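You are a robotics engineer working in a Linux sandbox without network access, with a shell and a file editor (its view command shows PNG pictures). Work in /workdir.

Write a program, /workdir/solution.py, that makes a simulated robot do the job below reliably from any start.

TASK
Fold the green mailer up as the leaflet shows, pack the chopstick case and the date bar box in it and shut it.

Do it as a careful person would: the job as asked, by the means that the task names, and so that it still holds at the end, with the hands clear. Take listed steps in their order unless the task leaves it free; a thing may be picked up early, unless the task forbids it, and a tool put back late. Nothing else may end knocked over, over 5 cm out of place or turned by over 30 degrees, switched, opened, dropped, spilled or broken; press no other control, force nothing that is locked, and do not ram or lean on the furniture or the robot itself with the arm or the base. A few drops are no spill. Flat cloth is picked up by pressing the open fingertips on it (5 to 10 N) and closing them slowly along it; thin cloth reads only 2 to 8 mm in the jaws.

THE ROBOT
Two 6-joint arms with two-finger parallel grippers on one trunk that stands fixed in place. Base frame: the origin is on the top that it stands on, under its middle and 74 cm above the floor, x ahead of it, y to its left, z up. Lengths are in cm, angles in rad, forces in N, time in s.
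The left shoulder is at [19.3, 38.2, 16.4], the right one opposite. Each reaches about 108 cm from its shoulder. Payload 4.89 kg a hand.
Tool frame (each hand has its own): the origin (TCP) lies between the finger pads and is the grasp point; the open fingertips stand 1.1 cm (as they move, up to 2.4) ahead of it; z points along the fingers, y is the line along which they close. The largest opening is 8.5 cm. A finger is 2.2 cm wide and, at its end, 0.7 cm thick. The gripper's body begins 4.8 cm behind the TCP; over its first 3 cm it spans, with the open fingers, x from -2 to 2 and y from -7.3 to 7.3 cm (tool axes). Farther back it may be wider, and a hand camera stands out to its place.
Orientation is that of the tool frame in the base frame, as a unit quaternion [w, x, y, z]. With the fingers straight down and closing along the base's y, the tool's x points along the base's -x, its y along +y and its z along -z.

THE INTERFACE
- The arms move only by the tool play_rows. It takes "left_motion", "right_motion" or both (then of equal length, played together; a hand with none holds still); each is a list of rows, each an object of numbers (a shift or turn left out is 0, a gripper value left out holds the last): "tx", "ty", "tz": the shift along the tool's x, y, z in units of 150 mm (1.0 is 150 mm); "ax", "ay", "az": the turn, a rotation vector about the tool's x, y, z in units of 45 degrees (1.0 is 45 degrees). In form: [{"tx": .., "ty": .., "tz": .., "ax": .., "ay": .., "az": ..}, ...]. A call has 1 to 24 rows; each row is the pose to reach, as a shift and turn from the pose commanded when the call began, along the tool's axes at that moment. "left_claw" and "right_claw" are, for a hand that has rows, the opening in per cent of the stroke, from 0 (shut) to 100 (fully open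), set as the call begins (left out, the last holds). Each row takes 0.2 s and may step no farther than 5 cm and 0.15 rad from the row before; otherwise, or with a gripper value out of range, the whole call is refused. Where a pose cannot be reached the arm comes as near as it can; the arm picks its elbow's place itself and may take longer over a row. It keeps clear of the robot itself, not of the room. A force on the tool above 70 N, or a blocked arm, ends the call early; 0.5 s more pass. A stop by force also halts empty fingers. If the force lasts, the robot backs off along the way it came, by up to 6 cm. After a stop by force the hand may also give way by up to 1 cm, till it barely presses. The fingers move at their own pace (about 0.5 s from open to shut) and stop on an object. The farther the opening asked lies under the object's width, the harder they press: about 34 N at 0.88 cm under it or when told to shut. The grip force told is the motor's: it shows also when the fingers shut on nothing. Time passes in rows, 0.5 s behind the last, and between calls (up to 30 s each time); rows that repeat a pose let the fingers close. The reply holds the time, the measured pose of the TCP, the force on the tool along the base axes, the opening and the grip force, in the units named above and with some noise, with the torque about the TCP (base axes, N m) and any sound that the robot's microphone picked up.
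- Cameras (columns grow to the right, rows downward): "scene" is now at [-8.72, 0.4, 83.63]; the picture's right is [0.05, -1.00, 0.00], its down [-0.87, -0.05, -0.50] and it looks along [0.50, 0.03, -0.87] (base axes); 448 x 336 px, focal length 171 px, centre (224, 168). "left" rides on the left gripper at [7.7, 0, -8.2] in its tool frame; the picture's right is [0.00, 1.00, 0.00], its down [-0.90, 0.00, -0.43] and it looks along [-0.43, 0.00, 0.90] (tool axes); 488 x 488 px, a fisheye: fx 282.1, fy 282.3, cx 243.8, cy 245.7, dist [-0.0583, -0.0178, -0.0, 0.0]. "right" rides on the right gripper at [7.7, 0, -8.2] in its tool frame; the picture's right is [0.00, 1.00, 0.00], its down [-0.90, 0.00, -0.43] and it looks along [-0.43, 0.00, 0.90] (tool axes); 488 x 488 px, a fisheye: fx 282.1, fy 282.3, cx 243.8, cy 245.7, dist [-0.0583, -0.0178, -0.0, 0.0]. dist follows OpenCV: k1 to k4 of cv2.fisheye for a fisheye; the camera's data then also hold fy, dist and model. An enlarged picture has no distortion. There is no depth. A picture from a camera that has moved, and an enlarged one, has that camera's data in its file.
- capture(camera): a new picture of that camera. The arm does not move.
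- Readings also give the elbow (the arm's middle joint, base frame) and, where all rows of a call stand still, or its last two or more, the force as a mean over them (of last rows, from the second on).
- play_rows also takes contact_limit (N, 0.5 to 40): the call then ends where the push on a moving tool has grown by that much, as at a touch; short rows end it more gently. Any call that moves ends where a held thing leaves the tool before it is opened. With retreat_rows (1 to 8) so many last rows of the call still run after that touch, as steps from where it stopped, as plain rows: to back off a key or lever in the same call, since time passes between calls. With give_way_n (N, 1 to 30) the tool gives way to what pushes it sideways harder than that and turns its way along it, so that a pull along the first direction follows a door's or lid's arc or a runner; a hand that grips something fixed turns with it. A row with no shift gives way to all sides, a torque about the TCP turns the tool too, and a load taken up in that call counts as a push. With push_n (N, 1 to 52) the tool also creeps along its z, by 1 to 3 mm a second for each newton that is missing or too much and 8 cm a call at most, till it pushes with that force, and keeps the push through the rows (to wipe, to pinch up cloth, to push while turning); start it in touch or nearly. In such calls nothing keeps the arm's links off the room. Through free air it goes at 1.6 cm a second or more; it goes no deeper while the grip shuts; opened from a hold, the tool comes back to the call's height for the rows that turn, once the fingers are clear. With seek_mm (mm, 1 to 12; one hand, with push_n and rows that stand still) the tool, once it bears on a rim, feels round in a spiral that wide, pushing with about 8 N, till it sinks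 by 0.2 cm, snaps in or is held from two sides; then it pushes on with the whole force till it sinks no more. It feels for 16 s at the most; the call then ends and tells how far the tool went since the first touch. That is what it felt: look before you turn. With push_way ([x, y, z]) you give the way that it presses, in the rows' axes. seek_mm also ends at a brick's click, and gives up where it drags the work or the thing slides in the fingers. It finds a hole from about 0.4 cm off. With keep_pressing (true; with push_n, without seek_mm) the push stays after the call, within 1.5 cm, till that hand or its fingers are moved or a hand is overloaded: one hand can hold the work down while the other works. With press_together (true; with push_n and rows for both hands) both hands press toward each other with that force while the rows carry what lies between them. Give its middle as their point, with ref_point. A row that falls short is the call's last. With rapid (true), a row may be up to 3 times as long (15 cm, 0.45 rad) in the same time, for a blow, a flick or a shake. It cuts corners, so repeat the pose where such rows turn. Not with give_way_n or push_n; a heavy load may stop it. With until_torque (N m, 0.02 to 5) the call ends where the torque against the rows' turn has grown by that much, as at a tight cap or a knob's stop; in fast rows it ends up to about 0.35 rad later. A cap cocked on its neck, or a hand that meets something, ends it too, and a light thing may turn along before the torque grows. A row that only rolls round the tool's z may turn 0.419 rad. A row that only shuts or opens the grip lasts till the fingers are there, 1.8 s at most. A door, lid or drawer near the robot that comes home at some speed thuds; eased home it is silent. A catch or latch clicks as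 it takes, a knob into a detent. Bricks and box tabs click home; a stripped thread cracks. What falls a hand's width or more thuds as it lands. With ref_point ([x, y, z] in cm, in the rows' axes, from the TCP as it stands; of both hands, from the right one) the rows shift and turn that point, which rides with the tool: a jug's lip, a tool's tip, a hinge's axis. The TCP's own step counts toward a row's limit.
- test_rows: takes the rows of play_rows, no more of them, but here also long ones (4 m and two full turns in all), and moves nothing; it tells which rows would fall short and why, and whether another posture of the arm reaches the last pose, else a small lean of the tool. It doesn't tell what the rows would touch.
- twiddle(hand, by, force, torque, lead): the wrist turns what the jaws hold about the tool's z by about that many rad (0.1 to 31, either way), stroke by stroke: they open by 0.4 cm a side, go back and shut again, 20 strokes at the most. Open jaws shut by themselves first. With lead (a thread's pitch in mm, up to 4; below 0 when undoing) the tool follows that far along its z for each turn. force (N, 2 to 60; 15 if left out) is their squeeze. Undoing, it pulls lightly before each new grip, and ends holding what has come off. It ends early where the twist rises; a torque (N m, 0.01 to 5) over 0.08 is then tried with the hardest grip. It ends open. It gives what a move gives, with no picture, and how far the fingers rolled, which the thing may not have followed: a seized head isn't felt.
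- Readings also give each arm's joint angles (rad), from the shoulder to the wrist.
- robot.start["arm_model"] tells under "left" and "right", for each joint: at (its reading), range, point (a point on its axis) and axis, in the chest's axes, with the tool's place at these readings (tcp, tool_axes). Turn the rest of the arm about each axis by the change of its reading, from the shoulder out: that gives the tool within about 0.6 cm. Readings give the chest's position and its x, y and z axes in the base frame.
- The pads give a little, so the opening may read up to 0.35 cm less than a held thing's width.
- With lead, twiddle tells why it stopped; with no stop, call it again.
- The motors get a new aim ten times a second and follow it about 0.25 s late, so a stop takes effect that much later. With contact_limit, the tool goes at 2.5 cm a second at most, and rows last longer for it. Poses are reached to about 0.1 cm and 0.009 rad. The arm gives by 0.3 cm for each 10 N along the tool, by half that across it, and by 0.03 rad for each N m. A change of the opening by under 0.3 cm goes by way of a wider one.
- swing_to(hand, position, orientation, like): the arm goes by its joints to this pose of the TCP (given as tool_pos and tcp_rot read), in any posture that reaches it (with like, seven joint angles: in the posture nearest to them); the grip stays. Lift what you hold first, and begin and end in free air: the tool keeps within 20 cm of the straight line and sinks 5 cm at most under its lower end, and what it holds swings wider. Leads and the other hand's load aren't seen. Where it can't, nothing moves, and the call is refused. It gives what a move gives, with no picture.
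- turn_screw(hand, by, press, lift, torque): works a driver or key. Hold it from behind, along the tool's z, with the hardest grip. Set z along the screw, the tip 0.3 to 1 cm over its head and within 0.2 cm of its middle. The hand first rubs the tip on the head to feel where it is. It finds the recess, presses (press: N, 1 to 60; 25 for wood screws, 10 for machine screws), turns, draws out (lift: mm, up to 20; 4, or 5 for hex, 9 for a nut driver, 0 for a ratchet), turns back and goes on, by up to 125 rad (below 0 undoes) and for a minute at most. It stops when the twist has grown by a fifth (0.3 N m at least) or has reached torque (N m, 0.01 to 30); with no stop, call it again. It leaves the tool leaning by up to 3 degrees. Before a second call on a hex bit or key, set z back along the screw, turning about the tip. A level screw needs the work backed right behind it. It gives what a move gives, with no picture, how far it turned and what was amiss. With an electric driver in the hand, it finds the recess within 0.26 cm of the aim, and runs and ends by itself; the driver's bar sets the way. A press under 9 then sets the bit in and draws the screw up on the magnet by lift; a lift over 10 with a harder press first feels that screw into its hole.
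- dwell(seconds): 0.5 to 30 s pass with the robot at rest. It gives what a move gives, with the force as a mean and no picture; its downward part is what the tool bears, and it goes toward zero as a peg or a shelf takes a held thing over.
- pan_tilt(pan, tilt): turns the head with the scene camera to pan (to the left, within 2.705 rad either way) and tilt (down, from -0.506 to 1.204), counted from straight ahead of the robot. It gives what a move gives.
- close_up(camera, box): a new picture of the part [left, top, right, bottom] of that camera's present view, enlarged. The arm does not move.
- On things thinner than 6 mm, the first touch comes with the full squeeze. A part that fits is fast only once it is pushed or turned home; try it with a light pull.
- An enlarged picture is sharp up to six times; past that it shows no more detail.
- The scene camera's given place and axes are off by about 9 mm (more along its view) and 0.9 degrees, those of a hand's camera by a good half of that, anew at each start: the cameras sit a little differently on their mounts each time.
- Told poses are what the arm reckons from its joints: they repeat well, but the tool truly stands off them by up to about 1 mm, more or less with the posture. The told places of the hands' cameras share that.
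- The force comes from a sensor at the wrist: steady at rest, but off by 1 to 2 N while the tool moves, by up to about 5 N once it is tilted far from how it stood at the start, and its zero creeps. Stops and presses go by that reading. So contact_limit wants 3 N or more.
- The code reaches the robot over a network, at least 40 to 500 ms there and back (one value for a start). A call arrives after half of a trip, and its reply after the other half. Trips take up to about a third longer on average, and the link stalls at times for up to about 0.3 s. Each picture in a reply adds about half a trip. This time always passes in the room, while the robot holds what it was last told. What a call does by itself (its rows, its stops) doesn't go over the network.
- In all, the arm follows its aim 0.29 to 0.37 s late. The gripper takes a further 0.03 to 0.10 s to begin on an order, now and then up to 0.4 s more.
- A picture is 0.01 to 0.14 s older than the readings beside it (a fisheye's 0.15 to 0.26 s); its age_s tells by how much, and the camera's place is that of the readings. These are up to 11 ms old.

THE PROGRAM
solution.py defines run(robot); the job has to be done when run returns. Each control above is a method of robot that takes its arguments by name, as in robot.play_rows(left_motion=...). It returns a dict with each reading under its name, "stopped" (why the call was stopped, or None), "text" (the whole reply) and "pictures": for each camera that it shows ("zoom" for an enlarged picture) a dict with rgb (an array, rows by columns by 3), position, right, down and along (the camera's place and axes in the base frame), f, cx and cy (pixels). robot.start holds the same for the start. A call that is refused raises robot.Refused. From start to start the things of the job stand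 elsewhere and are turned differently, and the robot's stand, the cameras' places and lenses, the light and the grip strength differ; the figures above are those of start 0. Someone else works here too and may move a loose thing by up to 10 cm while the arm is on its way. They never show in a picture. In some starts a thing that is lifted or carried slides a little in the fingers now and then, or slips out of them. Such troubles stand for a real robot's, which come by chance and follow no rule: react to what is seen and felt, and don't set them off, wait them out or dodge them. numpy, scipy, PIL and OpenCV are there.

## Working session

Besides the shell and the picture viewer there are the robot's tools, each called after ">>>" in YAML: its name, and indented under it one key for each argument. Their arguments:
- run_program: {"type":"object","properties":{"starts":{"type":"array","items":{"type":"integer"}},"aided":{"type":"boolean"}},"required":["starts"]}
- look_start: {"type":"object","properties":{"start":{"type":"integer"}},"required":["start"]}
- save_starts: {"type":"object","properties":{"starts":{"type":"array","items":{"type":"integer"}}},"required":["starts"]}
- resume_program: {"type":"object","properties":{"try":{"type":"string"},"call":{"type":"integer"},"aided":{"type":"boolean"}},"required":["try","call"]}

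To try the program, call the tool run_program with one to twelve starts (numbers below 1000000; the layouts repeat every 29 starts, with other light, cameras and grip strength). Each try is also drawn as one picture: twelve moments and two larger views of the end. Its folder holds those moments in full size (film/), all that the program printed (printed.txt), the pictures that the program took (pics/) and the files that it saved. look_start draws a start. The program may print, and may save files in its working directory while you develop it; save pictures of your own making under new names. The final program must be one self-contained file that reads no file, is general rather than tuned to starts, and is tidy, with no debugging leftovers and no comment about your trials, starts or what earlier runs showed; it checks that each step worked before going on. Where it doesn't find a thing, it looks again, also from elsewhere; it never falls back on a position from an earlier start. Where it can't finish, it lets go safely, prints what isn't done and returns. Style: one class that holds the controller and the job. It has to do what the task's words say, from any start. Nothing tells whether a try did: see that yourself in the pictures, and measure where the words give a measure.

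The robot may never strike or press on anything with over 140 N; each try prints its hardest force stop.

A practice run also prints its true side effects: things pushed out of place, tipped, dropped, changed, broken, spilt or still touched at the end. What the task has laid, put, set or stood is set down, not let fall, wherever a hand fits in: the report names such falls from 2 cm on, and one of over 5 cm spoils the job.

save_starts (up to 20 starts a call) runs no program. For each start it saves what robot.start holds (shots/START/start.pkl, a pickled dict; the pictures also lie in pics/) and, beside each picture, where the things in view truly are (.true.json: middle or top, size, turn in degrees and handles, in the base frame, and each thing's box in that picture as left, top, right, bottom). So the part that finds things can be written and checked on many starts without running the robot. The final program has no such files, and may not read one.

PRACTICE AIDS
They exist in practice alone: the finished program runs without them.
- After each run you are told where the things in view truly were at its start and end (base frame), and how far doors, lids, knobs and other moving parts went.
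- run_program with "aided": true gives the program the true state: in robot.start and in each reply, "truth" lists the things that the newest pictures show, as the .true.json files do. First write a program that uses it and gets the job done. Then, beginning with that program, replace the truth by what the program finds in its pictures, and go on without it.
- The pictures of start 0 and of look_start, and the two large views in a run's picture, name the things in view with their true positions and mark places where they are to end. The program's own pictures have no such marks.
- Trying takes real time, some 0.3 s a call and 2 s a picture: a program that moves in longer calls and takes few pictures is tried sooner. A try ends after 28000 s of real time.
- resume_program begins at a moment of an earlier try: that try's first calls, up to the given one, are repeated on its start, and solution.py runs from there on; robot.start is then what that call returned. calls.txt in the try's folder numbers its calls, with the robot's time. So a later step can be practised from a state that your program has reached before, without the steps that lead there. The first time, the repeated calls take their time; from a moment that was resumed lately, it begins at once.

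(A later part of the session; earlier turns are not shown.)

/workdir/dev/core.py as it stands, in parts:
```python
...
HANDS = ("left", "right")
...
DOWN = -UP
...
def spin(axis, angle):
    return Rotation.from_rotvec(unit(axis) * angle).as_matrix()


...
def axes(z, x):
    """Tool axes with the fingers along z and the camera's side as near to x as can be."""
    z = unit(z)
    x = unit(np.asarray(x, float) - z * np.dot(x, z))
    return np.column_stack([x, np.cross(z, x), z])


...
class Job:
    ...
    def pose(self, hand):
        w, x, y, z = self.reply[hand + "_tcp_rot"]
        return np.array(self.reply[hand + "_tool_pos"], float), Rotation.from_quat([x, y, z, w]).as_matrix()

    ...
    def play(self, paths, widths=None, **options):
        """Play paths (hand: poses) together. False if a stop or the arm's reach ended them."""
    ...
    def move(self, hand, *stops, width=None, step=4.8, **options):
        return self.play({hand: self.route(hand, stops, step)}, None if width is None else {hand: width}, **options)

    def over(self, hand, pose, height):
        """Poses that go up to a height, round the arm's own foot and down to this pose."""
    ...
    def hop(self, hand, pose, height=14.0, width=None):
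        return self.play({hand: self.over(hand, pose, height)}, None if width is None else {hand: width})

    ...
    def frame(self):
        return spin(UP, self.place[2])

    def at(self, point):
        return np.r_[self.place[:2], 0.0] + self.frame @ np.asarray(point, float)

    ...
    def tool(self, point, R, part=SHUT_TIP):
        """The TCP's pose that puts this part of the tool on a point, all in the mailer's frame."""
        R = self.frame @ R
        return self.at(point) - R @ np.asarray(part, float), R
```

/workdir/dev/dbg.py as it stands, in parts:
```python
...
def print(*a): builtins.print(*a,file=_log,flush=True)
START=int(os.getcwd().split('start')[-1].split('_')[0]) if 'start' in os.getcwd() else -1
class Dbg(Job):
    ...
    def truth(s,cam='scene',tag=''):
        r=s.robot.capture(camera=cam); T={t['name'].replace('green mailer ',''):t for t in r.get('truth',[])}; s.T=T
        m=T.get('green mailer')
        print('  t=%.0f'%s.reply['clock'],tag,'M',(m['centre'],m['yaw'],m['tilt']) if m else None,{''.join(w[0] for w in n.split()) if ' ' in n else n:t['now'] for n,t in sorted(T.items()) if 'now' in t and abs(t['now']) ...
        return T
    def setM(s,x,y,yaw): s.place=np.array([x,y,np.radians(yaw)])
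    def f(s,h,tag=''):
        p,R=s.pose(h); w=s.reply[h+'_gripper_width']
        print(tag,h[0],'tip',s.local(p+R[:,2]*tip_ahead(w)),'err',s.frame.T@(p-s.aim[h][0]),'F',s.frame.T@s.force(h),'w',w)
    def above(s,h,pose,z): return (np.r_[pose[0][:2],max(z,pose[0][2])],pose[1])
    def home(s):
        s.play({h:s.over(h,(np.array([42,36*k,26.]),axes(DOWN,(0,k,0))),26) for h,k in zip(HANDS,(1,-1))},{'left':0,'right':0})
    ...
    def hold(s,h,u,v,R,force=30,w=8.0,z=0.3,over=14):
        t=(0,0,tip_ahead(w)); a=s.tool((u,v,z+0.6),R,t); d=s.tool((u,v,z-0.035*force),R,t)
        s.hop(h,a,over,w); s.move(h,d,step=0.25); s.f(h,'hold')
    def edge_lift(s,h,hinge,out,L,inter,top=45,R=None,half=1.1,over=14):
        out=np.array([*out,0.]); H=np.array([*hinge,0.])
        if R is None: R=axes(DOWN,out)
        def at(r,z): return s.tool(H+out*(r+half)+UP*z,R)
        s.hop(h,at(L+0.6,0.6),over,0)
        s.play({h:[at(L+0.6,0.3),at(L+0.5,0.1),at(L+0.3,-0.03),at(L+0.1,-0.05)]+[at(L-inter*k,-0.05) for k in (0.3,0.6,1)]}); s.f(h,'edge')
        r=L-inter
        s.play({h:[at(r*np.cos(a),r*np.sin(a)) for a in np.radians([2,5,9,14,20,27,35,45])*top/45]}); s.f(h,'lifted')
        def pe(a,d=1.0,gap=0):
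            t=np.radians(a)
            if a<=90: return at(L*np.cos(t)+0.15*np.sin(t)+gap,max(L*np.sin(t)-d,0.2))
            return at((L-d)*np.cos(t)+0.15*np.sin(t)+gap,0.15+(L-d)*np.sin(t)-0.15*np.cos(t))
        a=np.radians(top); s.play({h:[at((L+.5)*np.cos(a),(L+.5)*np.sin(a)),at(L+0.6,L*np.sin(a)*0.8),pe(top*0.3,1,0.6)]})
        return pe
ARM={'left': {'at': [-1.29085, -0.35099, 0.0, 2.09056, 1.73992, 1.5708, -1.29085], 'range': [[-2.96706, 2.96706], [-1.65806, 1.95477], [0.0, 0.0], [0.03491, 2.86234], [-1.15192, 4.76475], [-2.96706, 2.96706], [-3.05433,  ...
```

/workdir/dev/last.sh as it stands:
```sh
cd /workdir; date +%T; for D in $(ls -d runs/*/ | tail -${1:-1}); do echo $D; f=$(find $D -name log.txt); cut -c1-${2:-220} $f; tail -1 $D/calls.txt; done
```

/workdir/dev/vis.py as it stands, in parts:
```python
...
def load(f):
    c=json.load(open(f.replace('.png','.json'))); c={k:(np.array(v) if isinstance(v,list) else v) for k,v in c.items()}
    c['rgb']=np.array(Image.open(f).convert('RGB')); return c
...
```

>>> run_program:
  starts: [0,29,58]
  aided: true

```text
start 0: the program ran to its end; ended at 33 s after 18 calls; force stops 0; side effects: parcel is still touched; picture: runs/017_start0/film.png
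truly, at the start (base frame, cm): green mailer middle [25.3, 2.1, 0.2], turned 79.0 degrees; chopstick case middle [20.5, -36.6, 1.0], turned 145.0 degrees; green mailer inside top [24.9, 2.2, 0.3], turned 79.0 degrees; date bar box middle [19.1, 33.5, 1.0], turned 45.0 degrees; green mailer left front ear middle [32.4, -12.4, 0.2], turned to -0.0 degrees (shut 90.0, open 0.0); green mailer front wall middle [34.9, 0.3, 0.2], turned to 0.0 degrees (shut 90.0, open 0.0)
truly, at the end (base frame, cm): green mailer middle [25.4, 2.0, 0.2], turned 79.0 degrees; chopstick case middle [20.5, -36.6, 1.0], turned 145.0 degrees; green mailer inside top [25.0, 2.1, 0.4], turned 79.0 degrees; date bar box middle [19.1, 33.5, 1.0], turned 45.0 degrees; green mailer front wall middle [34.9, 0.2, 0.3], turned to 0.5 degrees (shut 90.0, open 0.0); green mailer back wall middle [15.8, 3.9, 0.4], turned to 5.5 degrees (shut 90.0, open 0.0); green mailer right outer wall middle [27.9, 15.5, 0.3], turned to 0.7 degrees (shut 90.0, open 0.0); green mailer left outer wall middle [22.8, -11.4, 0.2], turned to 0.1 degrees (shut 90.0, open 0.0); green mailer right front ear middle [37.2, 12.9, 0.3], turned to -0.0 degrees (shut 90.0, open 0.0); green mailer left front ear middle [32.4, -12.4, 0.3], turned to -0.0 degrees (shut 90.0, open 0.0); green mailer right wall top middle [28.6, 19.1, 0.3], turned to -0.0 degrees (shut 90.0, open 0.0); green mailer left wall top middle [22.1, -15.0, 0.2], turned to -0.0 degrees (shut 90.0, open 0.0); green mailer right back ear middle [18.4, 16.5, 0.5], turned to 0.5 degrees (shut 90.0, open 0.0); green mailer left back ear middle [13.6, -8.8, 0.4], turned to 0.0 degrees (shut 90.0, open 0.0); green mailer right inner wall middle [29.3, 22.7, 0.3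], turned to -0.0 degrees (shut 90.0, open 0.0); green mailer left inner wall middle [21.5, -18.6, 0.2], turned to -0.0 degrees (shut 90.0, open 0.0)
truly, parts that move: green mailer left front ear turns from 90 (shut) to 0 (open) degrees: -0 at the start, -0 to -0 on the way, -0 at the end; green mailer front wall turns from 90 (shut) to 0 (open) degrees: 0 at the start, 0 to 7.6 on the way, 0.5 at the end; green mailer right inner wall turns from 90 (shut) to 0 (open) degrees: 0 at the start, 0 to 0 on the way, -0 at the end; green mailer right wall top turns from 90 (shut) to 0 (open) degrees: 0 at the start, 0 to 0 on the way, -0 at the end; green mailer right front ear turns from 90 (shut) to 0 (open) degrees: -0 at the start, -0 to -0 on the way, -0 at the end; green mailer right outer wall turns from 90 (shut) to 0 (open) degrees: 0 at the start, 0 to 1.2 on the way, 0.7 at the end; green mailer left inner wall turns from 90 (shut) to 0 (open) degrees: 0 at the start, 0 to 0 on the way, -0 at the end; green mailer left wall top turns from 90 (shut) to 0 (open) degrees: 0 at the start, 0 to 0 on the way, -0 at the end

start 29: the program ran to its end; ended at 40 s after 26 calls; force stops 0; side effects: parcel is still touched; picture: runs/017_start29/film.png
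truly, at the start (base frame, cm): green mailer middle [25.3, 2.1, 0.2], turned 79.0 degrees; chopstick case middle [20.5, -36.6, 1.0], turned 145.0 degrees; green mailer inside top [24.9, 2.2, 0.3], turned 79.0 degrees; date bar box middle [19.1, 33.5, 1.0], turned 45.0 degrees
truly, at the end (base frame, cm): green mailer middle [25.4, 2.0, 0.2], turned 79.0 degrees; chopstick case middle [20.5, -36.6, 1.0], turned 145.0 degrees; green mailer inside top [25.0, 2.1, 0.3], turned 79.0 degrees; date bar box middle [19.1, 33.5, 1.0], turned 45.0 degrees; green mailer left wall top middle [22.1, -15.0, 0.2], turned to -0.3 degrees (shut 90.0, open 0.0); green mailer left inner wall middle [21.4, -18.6, 0.2], turned to 0.3 degrees (shut 90.0, open 0.0); green mailer left outer wall middle [22.8, -11.4, 0.2], turned to 0.0 degrees (shut 90.0, open 0.0); green mailer right outer wall middle [27.9, 15.5, 0.2], turned to 0.0 degrees (shut 90.0, open 0.0); green mailer front wall middle [34.9, 0.2, 0.2], turned to 0.0 degrees (shut 90.0, open 0.0); green mailer back wall middle [15.8, 3.9, 0.2], turned to 0.0 degrees (shut 90.0, open 0.0); green mailer left back ear middle [13.5, -8.8, 0.2], turned to 0.0 degrees (shut 90.0, open 0.0); green mailer left front ear middle [32.4, -12.4, 0.2], turned to 0.0 degrees (shut 90.0, open 0.0); green mailer right front ear middle [37.2, 12.9, 0.2], turned to 0.0 degrees (shut 90.0, open 0.0); green mailer right back ear middle [18.3, 16.5, 0.2], turned to 0.0 degrees (shut 90.0, open 0.0); green mailer right wall top middle [28.6, 19.1, 0.2], turned to -0.0 degrees (shut 90.0, open 0.0); green mailer right inner wall middle [29.3, 22.7, 0.2], turned to -0.0 degrees (shut 90.0, open 0.0)
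truly, parts that move: green mailer right inner wall turns from 90 (shut) to 0 (open) degrees: 0 at the start, 0 to 0 on the way, -0 at the end; green mailer right wall top turns from 90 (shut) to 0 (open) degrees: 0 at the start, 0 to 0 on the way, -0 at the end; green mailer right front ear turns from 90 (shut) to 0 (open) degrees: -0 at the start, -0 to -0 on the way, 0 at the end; green mailer right outer wall turns from 90 (shut) to 0 (open) degrees: 0 at the start, 0 to 0 on the way, 0 at the end; green mailer left front ear turns from 90 (shut) to 0 (open) degrees: -0 at the start, -0 to -0 on the way, 0 at the end; green mailer right back ear turns from 90 (shut) to 0 (open) degrees: 0 at the start, 0 to 0 on the way, 0 at the end; green mailer left outer wall turns from 90 (shut) to 0 (open) degrees: 0 at the start, 0 to 0 on the way, 0 at the end; green mailer front wall turns from 90 (shut) to 0 (open) degrees: 0 at the start, 0 to 0 on the way, 0 at the end

start 58: the program ran to its end; ended at 45 s after 25 calls; force stops 1, the hardest at 70 N; side effects: parcel is still touched; picture: runs/017_start58/film.png
truly, at the start (base frame, cm): green mailer middle [25.3, 2.1, 0.2], turned 79.0 degrees; chopstick case middle [20.5, -36.6, 1.0], turned 145.0 degrees; green mailer inside top [24.9, 2.2, 0.3], turned 79.0 degrees; date bar box middle [19.1, 33.5, 1.0], turned 45.0 degrees; green mailer left front ear middle [32.4, -12.4, 0.2], turned to -0.0 degrees (shut 90.0, open 0.0); green mailer front wall middle [34.9, 0.3, 0.2], turned to 0.0 degrees (shut 90.0, open 0.0); green mailer left outer wall middle [22.8, -11.4, 0.2], turned to 0.0 degrees (shut 90.0, open 0.0); green mailer left wall top middle [22.1, -15.0, 0.2], turned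 to 0.0 degrees (shut 90.0, open 0.0); green mailer left inner wall middle [21.4, -18.6, 0.2], turned to 0.0 degrees (shut 90.0, open 0.0); green mailer right front ear middle [37.2, 12.9, 0.2], turned to -0.0 degrees (shut 90.0, open 0.0)
truly, at the end (base frame, cm): green mailer middle [24.5, 0.9, 0.2], turned 75.0 degrees; chopstick case middle [20.5, -36.6, 1.0], turned 145.0 degrees; green mailer inside top [24.1, 1.0, 0.3], turned 75.0 degrees; date bar box middle [19.1, 33.5, 1.0], turned 45.0 degrees; green mailer back wall middle [15.1, 3.4, 0.2], turned to -0.0 degrees (shut 90.0, open 0.0); green mailer right outer wall middle [28.1, 14.1, 0.2], turned to 0.1 degrees (shut 90.0, open 0.0); green mailer right back ear middle [18.6, 15.8, 0.2], turned to 0.1 degrees (shut 90.0, open 0.0); green mailer front wall middle [33.4, -1.5, 2.0], turned to 32.9 degrees (shut 90.0, open 0.0); green mailer left front ear middle [30.1, -13.9, 1.8], turned to -1.6 degrees (shut 90.0, open 0.0); green mailer right wall top middle [29.0, 17.7, 0.2], turned to 0.0 degrees (shut 90.0, open 0.0); green mailer right front ear middle [36.6, 10.9, 1.9], turned to 0.0 degrees (shut 90.0, open 0.0); green mailer left outer wall middle [21.0, -12.4, 0.2], turned to 0.0 degrees (shut 90.0, open 0.0); green mailer lid middle [5.8, 5.8, 0.2], turned to 0.0 degrees (shut 90.0, open 0.0); green mailer right inner wall middle [30.0, 21.2, 0.2], turned to 0.0 degrees (shut 90.0, open 0.0); green mailer left wall top middle [20.0, -15.9, 0.2], turned to -0.0 degrees (shut 90.0, open 0.0); green mailer right lid wing middle [8.8, 17.2, 0.2], turned to 0.0 degrees (shut 90.0, open 0.0)
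truly, parts that move: green mailer left front ear turns from 90 (shut) to 0 (open) degrees: -0 at the start, -2.1 to -0 on the way, -1.6 at the end; green mailer front wall turns from 90 (shut) to 0 (open) degrees: 0 at the start, 0 to 89.8 on the way, 32.9 at the end; green mailer left outer wall turns from 90 (shut) to 0 (open) degrees: 0 at the start, 0 to 0 on the way, 0 at the end; green mailer left wall top turns from 90 (shut) to 0 (open) degrees: 0 at the start, 0 to 0 on the way, -0 at the end; green mailer left inner wall turns from 90 (shut) to 0 (open) degrees: 0 at the start, 0 to 0 on the way, -0 at the end; green mailer right front ear turns from 90 (shut) to 0 (open) degrees: -0 at the start, -0 to -0 on the way, 0 at the end; green mailer right inner wall turns from 90 (shut) to 0 (open) degrees: 0 at the start, 0 to 0 on the way, 0 at the end; green mailer right wall top turns from 90 (shut) to 0 (open) degrees: 0 at the start, 0 to 0 on the way, 0 at the end
```

```bash
cd /workdir && bash dev/last.sh 3
```

```text
13:10:35
runs/017_start0/
hold l tip [ 6.02 11.33  0.25] err [0.01 0.04 1.  ] F [ 5.83  5.11 30.2 ] w 0.0
edge r tip [  6.03 -14.2    0.06] err [ 0.04 -0.28  0.11] F [ 1.45 -7.97  0.1 ] w 0.0
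lifted r tip [  6.03 -10.66  11.22] err [ 0.04 -0.21  0.21] F [ 0.11 -7.92  3.5 ] w 0.0
  t=18  M ([25.3, 2.1, 0.8], 79.0, 5) {'bw': 5.3}
 r tip [ 6.04 -0.85 17.65] err [0.05 0.03 0.1 ] F [0.37 0.17 0.3 ] w 0.0
  t=22  M ([25.3, 2.1, 0.8], 79.0, 5) {'bw': 5.3}
 r tip [  6.   -12.48   7.28] err [ 0.01 -0.05  0.04] F [0.59 0.62 0.2 ] w 0.0
  t=24  M ([25.4, 2.1, 0.8], 79.0, 5) {'bw': 5.3}
  t=27  M ([25.4, 2.1, 0.8], 79.0, 5) {'bw': 5.4}
 r tip [-0.03 -2.56  0.35] err [-0.02  0.04  0.05] F [0.1  0.02 0.3 ] w 0.0
  t=33  M ([25.4, 2.0, 0.2], 79.0, 0) {'bw': 5.5}
  t=33  M ([25.4, 2.0, 0.2], 79.0, 1) {'bw': 5.5}
18 33.3 s capture
runs/017_start29/
hold l tip [ 4.04 -0.07  0.25] err [ 0.04 -0.08  0.98] F [ 4.61  6.7  29.6 ] w 4.1
  !! right hand out of reach, appro row 11 (row 11: the arm would meet the robot's body; short by 1.5 cm and 0.0 rad)
  !! right hand out of reach, appro row 1 (row 1: the arm would meet the robot's body; short by 1.8 cm and 0.0 rad)
edge r tip [-26.03   0.01   2.14] err [0. 0. 0.] F [-0.41  0.53  0.5 ] w 0.0
  !! right hand out of reach, appro row 1 (row 1: the arm would meet the robot's body; short by 2.0 cm and 0.0 rad)
lifted r tip [-25.95   0.04   2.04] err [0. 0. 0.] F [-0.37  0.34  0.3 ] w 0.0
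  !! right hand out of reach, appro row 3 (row 3: the arm would meet the robot's body; short by 1.5 cm and 0.0 rad)
  t=15  M ([25.3, 2.1, 0.2], 79.0, 0) {}
  !! right hand out of reach, appro row 1 (row 1: the arm would meet the robot's body; short by 1.5 cm and 0.0 rad)
 r tip [-25.96   0.03   1.91] err [0. 0. 0.] F [ 0.12 -0.08  0.3 ] w 0.0
  t=16  M ([25.3, 2.1, 0.2], 79.0, 0) {}
 r tip [-14.38  -0.     4.3 ] err [ 0.04  0.01 -0.01] F [-0.9   0.44  1.  ] w 0.0
  t=18  M ([25.3, 2.1, 0.2], 79.0, 0) {}
 r tip [-13.11   0.01   1.02] err [0.1  0.02 0.02] F [-0.39  0.43 -0.2 ] w 0.0
  t=20  M ([25.3, 2.1, 0.2], 79.0, 0) {}
 r tip [-22.19   0.     4.74] err [0.06 0.01 0.02] F [ 0.39  0.08 -0.1 ] w 0.0
  t=27  M ([25.4, 2.0, 0.2], 79.0, 0) {}
edge r tip [-18.46  -0.04   0.26] err [-0.07 -0.03  0.31] F [-6.29  0.41 10.1 ] w 0.0
lifted r tip [-16.35  -0.01   4.92] err [0.   0.   0.01] F [ 0.13 -0.69  0.3 ] w 0.0
  t=35  M ([25.4, 2.0, 0.2], 79.0, 0) {}
 r tip [-11.58   0.06   6.19] err [ 0.01  0.06 -0.06] F [-0.4 -1.1  0.5] w 0.0
  t=38  M ([25.4, 2.0, 0.2], 79.0, 0) {}
 r tip [-17.71  -0.03   2.65] err [ 0.07 -0.02  0.03] F [-0.61  0.49  1.  ] w 0.0
  t=40  M ([25.4, 2.0, 0.2], 79.0, 0) {}
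26 39.7 s capture
runs/017_start58/
hold l tip [3.51 3.51 0.21] err [0.01 0.   1.03] F [ 4.94  6.56 32.9 ] w 0.0
edge r tip [  3.53 -14.18   0.04] err [ 0.02 -0.44  0.09] F [  0.59 -15.07  -0.3 ] w 0.0
lifted r tip [  3.53 -12.34   4.69] err [ 0.02 -0.43  0.31] F [ -0.08 -11.12   4.9 ] w 0.0
  t=18  M ([25.3, 2.1, 0.2], 79.0, 0) {'fw': 17.1}
 r tip [ 3.54 -7.68  5.74] err [ 0.03 -0.03  0.04] F [ 0.57 -3.96 -0.4 ] w 0.0
  t=20  M ([25.3, 2.1, 0.2], 79.0, 0) {'fw': 89.8}
STOP stopped in row 2 (left hand): the force on the tool passed its limit at 70 N (the readings are from after the 
 r tip [-4.04 -3.8   4.48] err [-0.03 -0.   -0.01] F [-0.04 -0.31 -0.5 ] w 0.0
  t=29  M ([24.7, 0.7, 0.2], 76.0, 0) {'fw': 43.7}
  t=31  M ([24.7, 0.7, 0.2], 76.0, 0) {'fw': 43.7}
ear90 r tip [-11.25  -3.11   3.57] err [ 0.   -0.05 -0.03] F [0.  0.  0.2] w 0.0
  t=37  M ([24.5, 0.9, 0.2], 75.0, 0) {'fw': 32.9, 'lfe': -1.6}
ear r tip [-6.51 -4.68  3.56] err [-0.04 -0.05 -0.04] F [ 0.33 -0.14  0.2 ] w 0.0
  t=39  M ([24.5, 0.9, 0.2], 75.0, 0) {'fw': 32.9, 'lfe': -1.6}
  t=45  M ([24.5, 0.9, 0.2], 75.0, 0) {'fw': 32.9, 'lfe': -1.6}
25 45.1 s capture
```

```bash
cd /workdir && cut -c1-160 runs/017_start58/calls.txt; ls runs/017_start58/film runs/017_start58
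```

```text
1 3.3 s play_rows
2 6.2 s play_rows
3 8.4 s play_rows
4 11.7 s play_rows
5 13.8 s play_rows
6 16.2 s play_rows
7 17.5 s play_rows
8 17.6 s capture
9 20.2 s play_rows
10 20.4 s capture
11 21.6 s play_rows
12 23.5 s play_rows
13 29.2 s dwell
14 29.3 s capture
15 30.9 s play_rows
16 31.0 s capture
17 34.8 s play_rows
18 36.9 s play_rows
19 37.1 s capture
20 39.1 s play_rows
21 39.2 s capture
22 42.9 s dwell
23 43.8 s play_rows
24 44.9 s play_rows
25 45.1 s capture
runs/017_start58:
calls.txt
film
film.png
log.txt
pics
printed.txt
solution.py

runs/017_start58/film:
00_0s.png
01_6s.png
02_6s.png
03_12s.png
04_17s.png
05_24s.png
06_24s.png
07_29s.png
08_35s.png
09_43s.png
10_43s.png
11_45s.png
```

View /workdir/runs/017_start58/film.png

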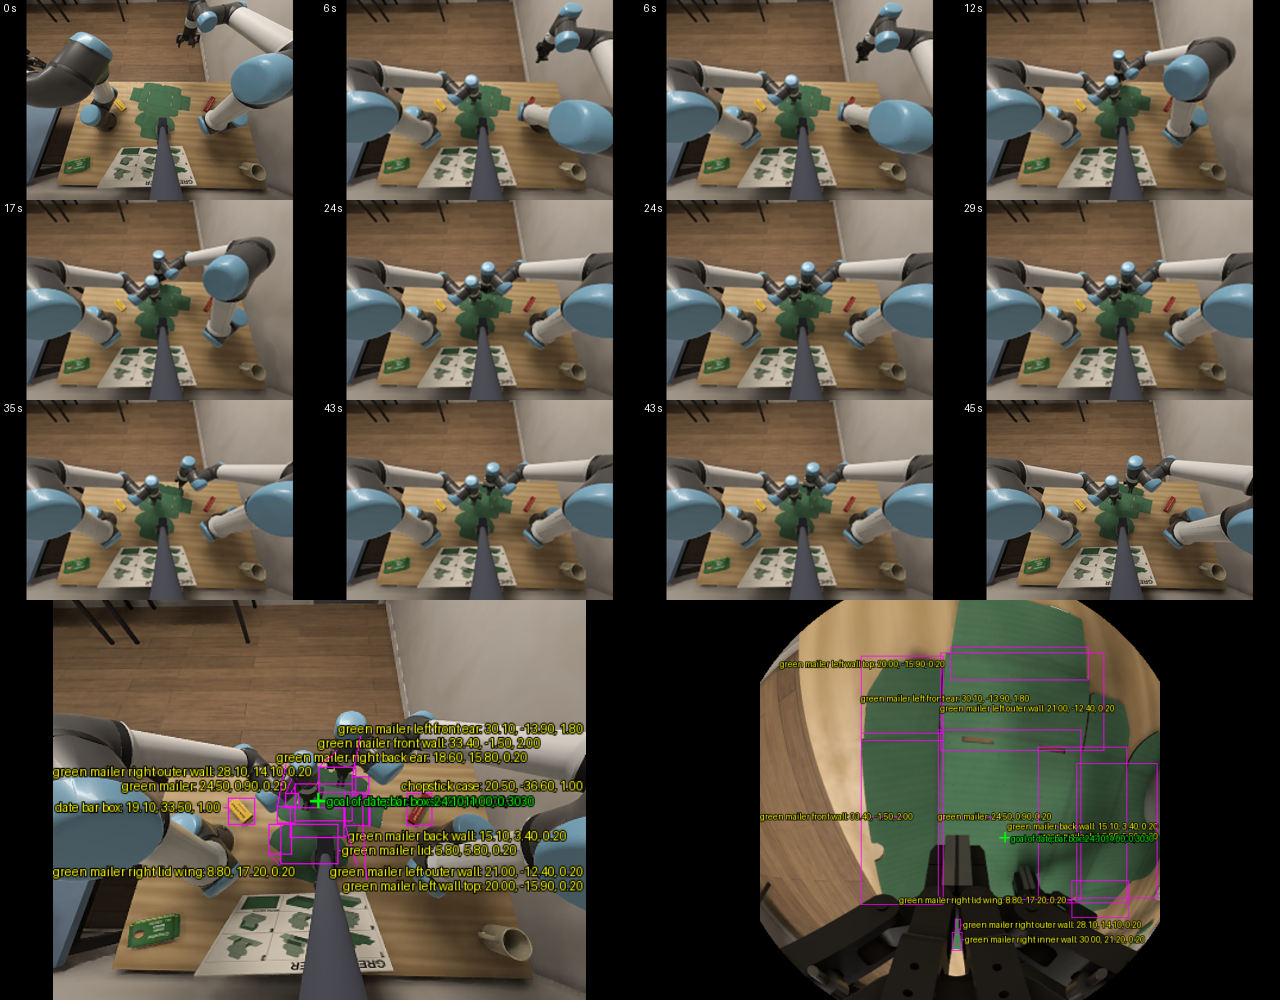

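```bash
cd /workdir && cat dev/core.py dev/dbg.py - > solution.py <<'E'
def run(robot):
    b=Dbg.__new__(Dbg); b.robot=robot; b.reply=robot.dwell(seconds=0.5); b.model=ARM; b.chest=np.array([0.02,0.01,16.41]); b.aim={h:b.pose(h) for h in HANDS}
    b.setM(25.3,2.1,79)
    b.f('left'); b.f('right'); print(b.reply['left_ft_torque'])
    R=axes(DOWN,(0,-1,0))
    b.play({'right':b.over('right',b.tool((-4,-9,6),R),5)}); print(b.reply['text'][:900]); b.f('left'); b.f('right'); b.truth('right')
E

```

```text
(no output)
```

>>> resume_program:
  try: "017_start58"
  call: 10
  aided: true

```text
start 58: the program ran to its end; ended at 23 s after 3 calls; force stops 0; side effects: parcel is still touched; picture: runs/018_start58/film.png
truly, at the start (base frame, cm): green mailer middle [25.3, 2.1, 0.2], turned 79.0 degrees; chopstick case middle [20.5, -36.6, 1.0], turned 145.0 degrees; green mailer inside top [24.9, 2.2, 0.3], turned 79.0 degrees; date bar box middle [19.1, 33.5, 1.0], turned 45.0 degrees; green mailer left front ear middle [32.4, -12.4, 0.2], turned to -0.0 degrees (shut 90.0, open 0.0); green mailer front wall middle [34.9, 0.3, 0.2], turned to 0.0 degrees (shut 90.0, open 0.0); green mailer left outer wall middle [22.8, -11.4, 0.2], turned to 0.0 degrees (shut 90.0, open 0.0); green mailer left wall top middle [22.1, -15.0, 0.2], turned to 0.0 degrees (shut 90.0, open 0.0); green mailer left inner wall middle [21.4, -18.6, 0.2], turned to 0.0 degrees (shut 90.0, open 0.0); green mailer right front ear middle [37.2, 12.9, 0.2], turned to -0.0 degrees (shut 90.0, open 0.0)
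truly, at the end (base frame, cm): green mailer middle [24.7, 1.2, 0.2], turned 73.0 degrees; chopstick case middle [20.5, -36.6, 1.0], turned 145.0 degrees; green mailer inside top [24.3, 1.3, 0.3], turned 73.0 degrees; date bar box middle [19.1, 33.5, 1.0], turned 45.0 degrees; green mailer front wall middle [33.1, -1.3, 2.6], turned to 46.2 degrees (shut 90.0, open 0.0); green mailer back wall middle [15.4, 4.0, 0.2], turned to 0.1 degrees (shut 90.0, open 0.0); green mailer right outer wall middle [28.7, 14.3, 0.2], turned to 0.1 degrees (shut 90.0, open 0.0); green mailer right back ear middle [19.2, 16.3, 0.2], turned to 0.1 degrees (shut 90.0, open 0.0); green mailer left front ear middle [29.3, -13.6, 2.5], turned to -0.0 degrees (shut 90.0, open 0.0); green mailer right wall top middle [29.7, 17.8, 0.2], turned to -0.1 degrees (shut 90.0, open 0.0); green mailer right front ear middle [36.7, 11.0, 2.5], turned to 0.0 degrees (shut 90.0, open 0.0); green mailer lid middle [6.2, 6.8, 0.2], turned to -0.1 degrees (shut 90.0, open 0.0); green mailer left outer wall middle [20.8, -11.9, 0.2], turned to 0.5 degrees (shut 90.0, open 0.0); green mailer right inner wall middle [30.8, 21.3, 0.2], turned to -0.0 degrees (shut 90.0, open 0.0); green mailer right lid wing middle [9.5, 18.0, 0.2], turned to 0.0 degrees (shut 90.0, open 0.0); green mailer left back ear middle [11.8, -8.4, 0.2], turned to 0.5 degrees (shut 90.0, open 0.0)
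truly, parts that move: green mailer left front ear turns from 90 (shut) to 0 (open) degrees: -0 at the start, -0 to -0 on the way, -0 at the end; green mailer front wall turns from 90 (shut) to 0 (open) degrees: 0 at the start, 0 to 89.8 on the way, 46.2 at the end; green mailer left outer wall turns from 90 (shut) to 0 (open) degrees: 0 at the start, 0 to 0.5 on the way, 0.5 at the end; green mailer left wall top turns from 90 (shut) to 0 (open) degrees: 0 at the start, 0 to 0 on the way, 0 at the end; green mailer left inner wall turns from 90 (shut) to 0 (open) degrees: 0 at the start, 0 to 0 on the way, 0 at the end; green mailer right front ear turns from 90 (shut) to 0 (open) degrees: -0 at the start, -0 to -0 on the way, 0 at the end; green mailer right inner wall turns from 90 (shut) to 0 (open) degrees: 0 at the start, 0 to 0 on the way, -0 at the end; green mailer right wall top turns from 90 (shut) to 0 (open) degrees: 0 at the start, -0.1 to 0 on the way, -0.1 at the end
```

```bash
cd /workdir && bash dev/last.sh 1 900
```

```text
13:13:08
runs/018_start58/
 l tip [3.49 3.5  0.21] err [0. 0. 0.] F [ 4.43  6.57 33.  ] w 0.0
 r tip [ 3.53 -7.66  5.75] err [0. 0. 0.] F [ 0.18 -3.53 -0.2 ] w 0.0
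[0.12, 0.12, -0.01]
clock: 22.7
left_tool_pos: [22.56, 6.07, 2.6]
left_tcp_rot: [-0.001, 0.772, 0.636, -0.001]
left_contact_force: [-4.4, 2.5, 31.3]
left_ft_torque: [0.01, 0.15, 0.02]
left_gripper_width: 0.0
left_grip_force: 11.5
left_joint angles: [0.792, 0.105, 0.0, 2.416, 2.519, 1.569, -0.969]
left_elbow: [8.6, 38.4, 58.71]
right_tool_pos: [33.29, -3.5, 8.37]
right_tcp_rot: [-0.003, 0.995, -0.095, -0.001]
right_contact_force: [0.1, 1.3, 0.2]
right_ft_torque: [-0.18, 0.02, 0.0]
right_gripper_width: 0.0
right_grip_force: 16.4
right_joint angles: [0.663, 0.136, 0.0, 2.159, 2.3, 1.566, -2.288]
right_elbow: [10.11, -37.9, 58.5]
right joints allow a turn about the tool's z of: [5.236, -0.698]
chest position: [0.02, 0.02, 16.4]
chest axes: [[1.0, 0.0, 0.0002], [0.0, 1.0, 0.0001], [-0.0002, -0.0001, 1.0]]
head pan, tilt: [0.007, 1.178]
 l tip [3.37 3.45 0.2 ] err [-0.1  -0.04 -0.01] F [ 1.61  4.8  31.3 ] w 0.0
 r tip [-3.96 -8.91  5.97] err [ 0.03  0.09 -0.03] F [1.3  0.15 0.2 ] w 0.0
  t=23  M ([24.7, 1.2, 0.2], 73.0, 0) {'fw': 46.2}
13 22.8 s capture
```

```bash
cd /workdir && sed -n '/^def run/,$p' runs/014_start0/solution.py; cut -c1-170 runs/014_start0/log.txt | head -30; python3 - <<'E'
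import json,glob,pickle,numpy as np
for k in range(29):
    T={}
    for f in glob.glob(f'shots/{k}/pics/*.true.json'):
        for t in json.load(open(f)) if isinstance(json.load(open(f)),list) else json.load(open(f)).get('things',[]): T[t['name']]=t
    g=lambda n:(T[n].get('centre',T[n].get('middle'))[:2],T[n].get('yaw',T[n].get('turn'))) if n in T else None
    print(k,g('green mailer'),g('chopstick case'),g('date bar box'))
E
```

```text
def run(robot):
    b=B(robot); b.setM([25.3,2.1],79)
    A=os.getcwd().endswith('start0')
    if A:
        b.hold('left',4,5,[0,1,0],35)
        pe=b.edge_lift('right',(3,-6.4),(0,-1),6.7,0.5); a=b.truth('right')['front wall']['now']
        if a<5: return
        sh=b.D(-9,0,0); pe2=lambda a:(pe(a)[0]+sh,pe(a)[1])
        b.go('right',*pe2(14))
        b.play({'right':[pe2(a) for a in np.linspace(14,132,14)]}); b.f('right'); b.truth('right')
        for k in range(4): b.last=robot.dwell(seconds=4); print(b.MR.T@b.last['right_contact_force'])
        b.play({'right':[pe2(a) for a in np.linspace(132,60,6)]}); a=b.truth('right')['front wall']['now']
        b.lift('right',5); b.lift('left',14); b.go('left',*b.T_((22,4,14),framex([-0.5,0,-1],[1,0,0])))
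        R=frame([0,0,-1],[0,-1,0])
        b.go('right',*b.T_((-3,-6.4,9),R),claw=40); b.go('right',*b.T_((-3,-6.4,3.0),R),step=2); b.go('right',*b.cmd['right'],claw=0); b.f('right'); b.truth('left')
        b.go('right',*b.T_((-3,-6.4,7.0),R),step=1); b.f('right'); b.truth('left')
        R2=Rot.from_rotvec([np.radians(35),0,0]).as_matrix()@R
        b.go('right',*b.T_((-3,-8,7.0),R2),step=1); b.f('right'); b.truth('left'); b.truth('scene')
    else:
        b.hold('left',0,0,[1,0,0],30)
        pe=b.edge_lift('right',(-17.72,0),(-1,0),6.6,0.35); b.truth('right')
        b.play({'right':[pe(a) for a in np.linspace(14,90,9)]}); b.f('right'); b.truth('right')
        R=framex([0,0,-1],[-1,0,0])
        P=[b.T_((-17.3-1.1+5.6*np.sin(t),0,0.85+5.6*np.cos(t)+0.15*np.sin(t)),R) for t in np.radians(np.linspace(10,90,9))]
        b.play({'right':P[:5]}); b.f('right'); b.truth('right')
        b.play({'right':P[5:]}); b.f('right'); b.truth('right')
        b.last=robot.dwell(seconds=5)
        b.play({'right':P[::-2]+[pe(75),pe(60)]}); b.f('right'); b.truth('right')
hold l tipM [ 3.93  4.98 -0.36] err [-0.08 -0.02  0.91] ae 0.006 F [ 0.24  4.53 26.7 ] w 6.37
edge r tipM [  3.01 -14.21   0.12] err [ 0.01 -0.47  0.12] ae 0.021 F [  0.3  -13.59   0.4 ] w 0.0
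lifted r tipM [  2.99 -12.33   4.7 ] err [-0.01 -0.41  0.32] ae 0.014 F [ -1.77 -11.86   5.1 ] w 0.0
  t=18 M ([25.3, 2.1, 0.2], 79.0, 0) {'fw': 17.2}
 r tipM [-5.95 -3.91  4.61] err [ 0.05 -0.11  0.12] ae 0.002 F [ 0.08 -3.04  1.3 ] w 0.0
  t=23 M ([25.3, 2.1, 0.2], 79.0, 0) {'fw': 130.6}
[ 0.26 -2.39  0.8 ]
[-0.17 -2.27  0.8 ]
[-0.25 -2.39  0.7 ]
[ 0.7  -1.49  1.7 ]
  t=44 M ([25.3, 2.1, 0.2], 79.0, 0) {'fw': 77.7}
RESYNC right [ 1.89 -1.78  0.48]
RESYNC right [ 1.78 -1.66  6.36]
 r tipM [-4.31 -8.46  9.36] err [-0.    0.01  0.  ] ae 0.002 F [0.29 0.06 0.7 ] w 0.0
  t=55 M ([25.3, 2.1, 0.2], 79.0, 0) {'fw': 77.7}
RESYNC right [ 1.77 -1.66  2.36]
 r tipM [-4.31 -8.46  9.36] err [0. 0. 0.] ae 0.000 F [ 0.22 -0.06  0.7 ] w 0.0
  t=56 M ([25.3, 2.1, 0.2], 79.0, 0) {'fw': 77.7}
RESYNC right [-1.27 -0.99  2.76]
 r tipM [-4.23 -8.33  9.33] err [0. 0. 0.] ae 0.000 F [ 0.06 -0.29  0.5 ] w 0.0
  t=57 M ([25.3, 2.1, 0.2], 79.0, 0) {'fw': 77.7}
  t=57 M ([25.3, 2.1, 0.2], 79.0, 0) {'fw': 77.7}
0 ([25.3, 2.1], 79.0) ([20.5, -36.6], 145.0) ([19.1, 33.5], 45.0)
1 ([22.7, -14.8], 110.0) ([30.6, -46.6], 152.0) ([5.6, 18.8], 151.0)
2 ([24.6, -4.5], 110.0) ([22.0, -38.6], -6.0) ([8.9, 26.8], 23.0)
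3 ([18.8, -2.7], 117.0) ([22.5, -37.9], 79.0) ([15.7, 28.4], -5.0)
4 ([25.6, 5.9], 100.0) ([24.5, -31.5], 32.0) ([26.3, 36.0], 27.0)
5 ([26.3, -10.4], 99.0) ([20.2, -43.5], -30.0) ([16.0, 25.9], 117.0)
6 ([23.7, -9.4], 70.0) ([23.4, -43.8], 23.0) ([17.4, 27.6], -34.0)
7 ([21.1, -7.8], 55.0) ([27.0, -36.6], 98.0) ([1.8, 28.1], 3.0)
8 ([26.5, -7.2], 83.0) ([22.7, -41.1], 131.0) ([19.4, 30.5], -35.0)
9 ([24.8, 11.2], 94.0) ([8.2, -22.8], -163.0) ([26.0, 46.2], 144.0)
10 ([22.9, 7.7], 82.0) ([6.3, -20.8], -78.0) ([24.0, 44.3], 54.0)
11 ([26.2, -7.1], 113.0) ([23.6, -37.5], 165.0) ([19.5, 36.1], -131.0)
12 ([24.9, 0.6], 83.0) ([3.7, -27.5], 166.0) ([28.9, 41.9], 20.0)
13 ([26.2, 4.2], 107.0) ([20.8, -36.7], 30.0) ([4.8, 26.1], 28.0)
14 ([25.2, -12.0], 98.0) ([29.8, -53.3], 125.0) ([19.4, 31.2], -180.0)
15 ([10.0, -17.4], -99.0) ([23.6, 12.8], -168.0) ([19.9, -43.7], 68.0)
16 ([21.5, 2.3], 72.0) ([13.5, -28.6], -35.0) ([32.9, 35.9], 33.0)
17 ([28.4, -8.7], 64.0) ([18.8, -42.3], 93.0) ([3.2, 21.0], -24.0)
18 ([28.6, -6.3], 125.0) ([33.9, -60.1], 35.0) ([14.2, 24.2], 177.0)
19 ([25.3, 6.0], 96.0) ([22.1, -34.4], 121.0) ([6.5, 26.5], -160.0)
20 ([23.8, 7.0], 107.0) ([1.2, -23.1], -142.0) ([20.3, 39.0], 98.0)
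21 ([26.3, 6.7], 76.0) ([3.9, -20.8], -32.0) ([24.3, 36.4], -160.0)
22 ([25.7, -3.5], 67.0) ([34.0, -40.0], -105.0) ([14.2, 26.4], 20.0)
23 ([11.6, -23.3], -94.0) ([20.2, 17.4], 71.0) ([25.2, -52.0], 32.0)
24 ([24.5, 3.3], 106.0) ([18.0, -32.3], -108.0) ([22.3, 44.1], 2.0)
25 ([12.1, 18.0], -99.0) ([28.0, 48.7], 2.0) ([28.9, -9.3], -10.0)
26 ([21.6, 3.8], 92.0) ([19.6, -33.0], -61.0) ([31.7, 33.7], 55.0)
27 ([28.6, -5.1], 67.0) ([28.5, -36.7], 162.0) ([1.4, 19.9], 26.0)
28 ([23.6, -2.6], 62.0) ([27.0, -38.5], -168.0) ([21.8, 37.3], 86.0)
```

```bash
cd /workdir && python3 - <<'E'
s=open('dev/dbg.py').read()
a=s.index("        a=np.radians(top); s.play({h:[at((L+.5)")
s=s[:a]+'''        if not back:
            blend=lambda a,k:(at(r*np.cos(np.radians(a)),r*np.sin(np.radians(a)))[0]*(1-k)+pe(a)[0]*k,pe(a)[1])
            s.play({h:[blend(a,(a-45)/30) for a in np.linspace(48,75,8)]}); s.f(h,'75')
            return pe
'''+s[a:]
s=s.replace("half=1.1,over=14):","half=1.1,over=14,back=False):")
open('dev/dbg.py','w').write(s)
E
cat > dev/ear.py <<'E'
def ear(b,h,s,e,wall=78,top=160):
    # s: side (+-1), e: -1 front, +1 back
    a=np.radians(wall); up=np.array([0,e*np.cos(a),np.sin(a)]); inw=np.array([0,-e*np.sin(a),np.cos(a)]); out=np.array([s,0,0.])
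    H=np.array([s*10.0,e*6.4,0.15])+up*3.6
    R=axes(DOWN,(s,0,0))
    def P(t,gap=0):
        t=np.radians(t); d=out*np.cos(t)+inw*np.sin(t); n=out*np.sin(t)-inw*np.cos(t)
        half=0.15+1.1*abs(n[0])+0.75*abs(n[1])
        q=H+d*4.2+n*(half+gap); q[2]=3.6
        return b.tool(q,R)
    b.hop(h,P(0,2.5),12,0)
    b.play({h:[P(t) for t in np.linspace(0,90,7)]}); b.f(h,'ear90'); b.truth(h)
    b.play({h:[P(t) for t in np.linspace(100,top,6)]}); b.f(h,'ear'); b.truth(h)
    b.reply=b.robot.dwell(seconds=3)
    b.play({h:[P(top-15)]}); b.move(h,b.above(h,b.aim[h],12)); b.truth(h)
E
cat dev/core.py dev/dbg.py dev/ear.py - > solution.py <<'E'
def run(robot):
    b=Dbg(robot); b.setM(25.3,2.1,79); b.home()
    if START==0:
        b.hold('left',5,11.3,axes(DOWN,(0,-1,0)) if 0 else spin((1,0,0),np.radians(-8))@axes(DOWN,(1,0,0)),25,w=0)
        pe=b.edge_lift('right',(5,6.4),(0,-1),19.5,0.3); b.truth('right')
        b.reply=robot.dwell(seconds=3)
        b.play({'right':[pe(a) for a in np.linspace(72,20,8)]}); b.f('right'); b.truth('right')
        b.hop('left',b.tool((22,-6,24),axes(DOWN,(1,0,0))),26); b.truth('left')
        R=axes(DOWN,(0,-1,0))
        P=[b.tool((0,6.4-9*np.cos(a),0.3+9*np.sin(a)),R) for a in np.radians([55,42,35,28,21,14,8,4,2,0])]
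        b.hop('right',P[0],20); b.play({'right':P}); b.f('right'); b.truth('left'); b.truth('scene')
    elif START==29:
        b.hold('right',-4,0,axes(DOWN,(-1,0,0)),25,w=4); h='left'
        pe=b.edge_lift(h,(17.72,0),(1,0),6.6,0.35); b.truth(h)
        R=axes(DOWN,(1,0,0))
        P=[b.tool((17.3+1.1-5.2*np.sin(t),0,0.85+5.2*np.cos(t)+0.15*np.sin(t)),R) for t in np.radians(np.linspace(0,90,10))]
        b.play({h:P[:5]}); b.f(h); b.truth(h)
        b.play({h:P[5:]}); b.f(h); b.truth(h)
        b.reply=robot.dwell(seconds=5)
        b.play({h:P[::-2]+[pe(75),pe(60)]}); b.f(h); b.truth(h)
        pe=b.edge_lift(h,(10.33,0),(1,0),7.25,0.3,over=8); b.truth(h)
        b.play({h:[pe(a) for a in np.linspace(80,90,2)]}); b.f(h); b.truth(h)
        b.play({h:[pe(a) for a in np.linspace(90,30,5)]}); b.f(h); b.truth(h)
    else:
        b.hold('left',4,5,axes(DOWN,(0,1,0)),30,w=7)
        pe=b.edge_lift('right',(3,-6.4),(0,-1),6.7,0.45,back=True)
        sh=b.frame@[-9,0,0]; pe2=lambda a:(pe(a)[0]+sh,pe(a)[1])
        b.play({'right':[pe2(a) for a in np.linspace(10,132,14)]}); b.f('right')
        b.reply=robot.dwell(seconds=5)
        b.play({'right':[pe2(a) for a in np.linspace(132,60,6)]}); b.truth('right')
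        ear(b,'right',-1,-1,75)
E
```

```text
(no output)
```

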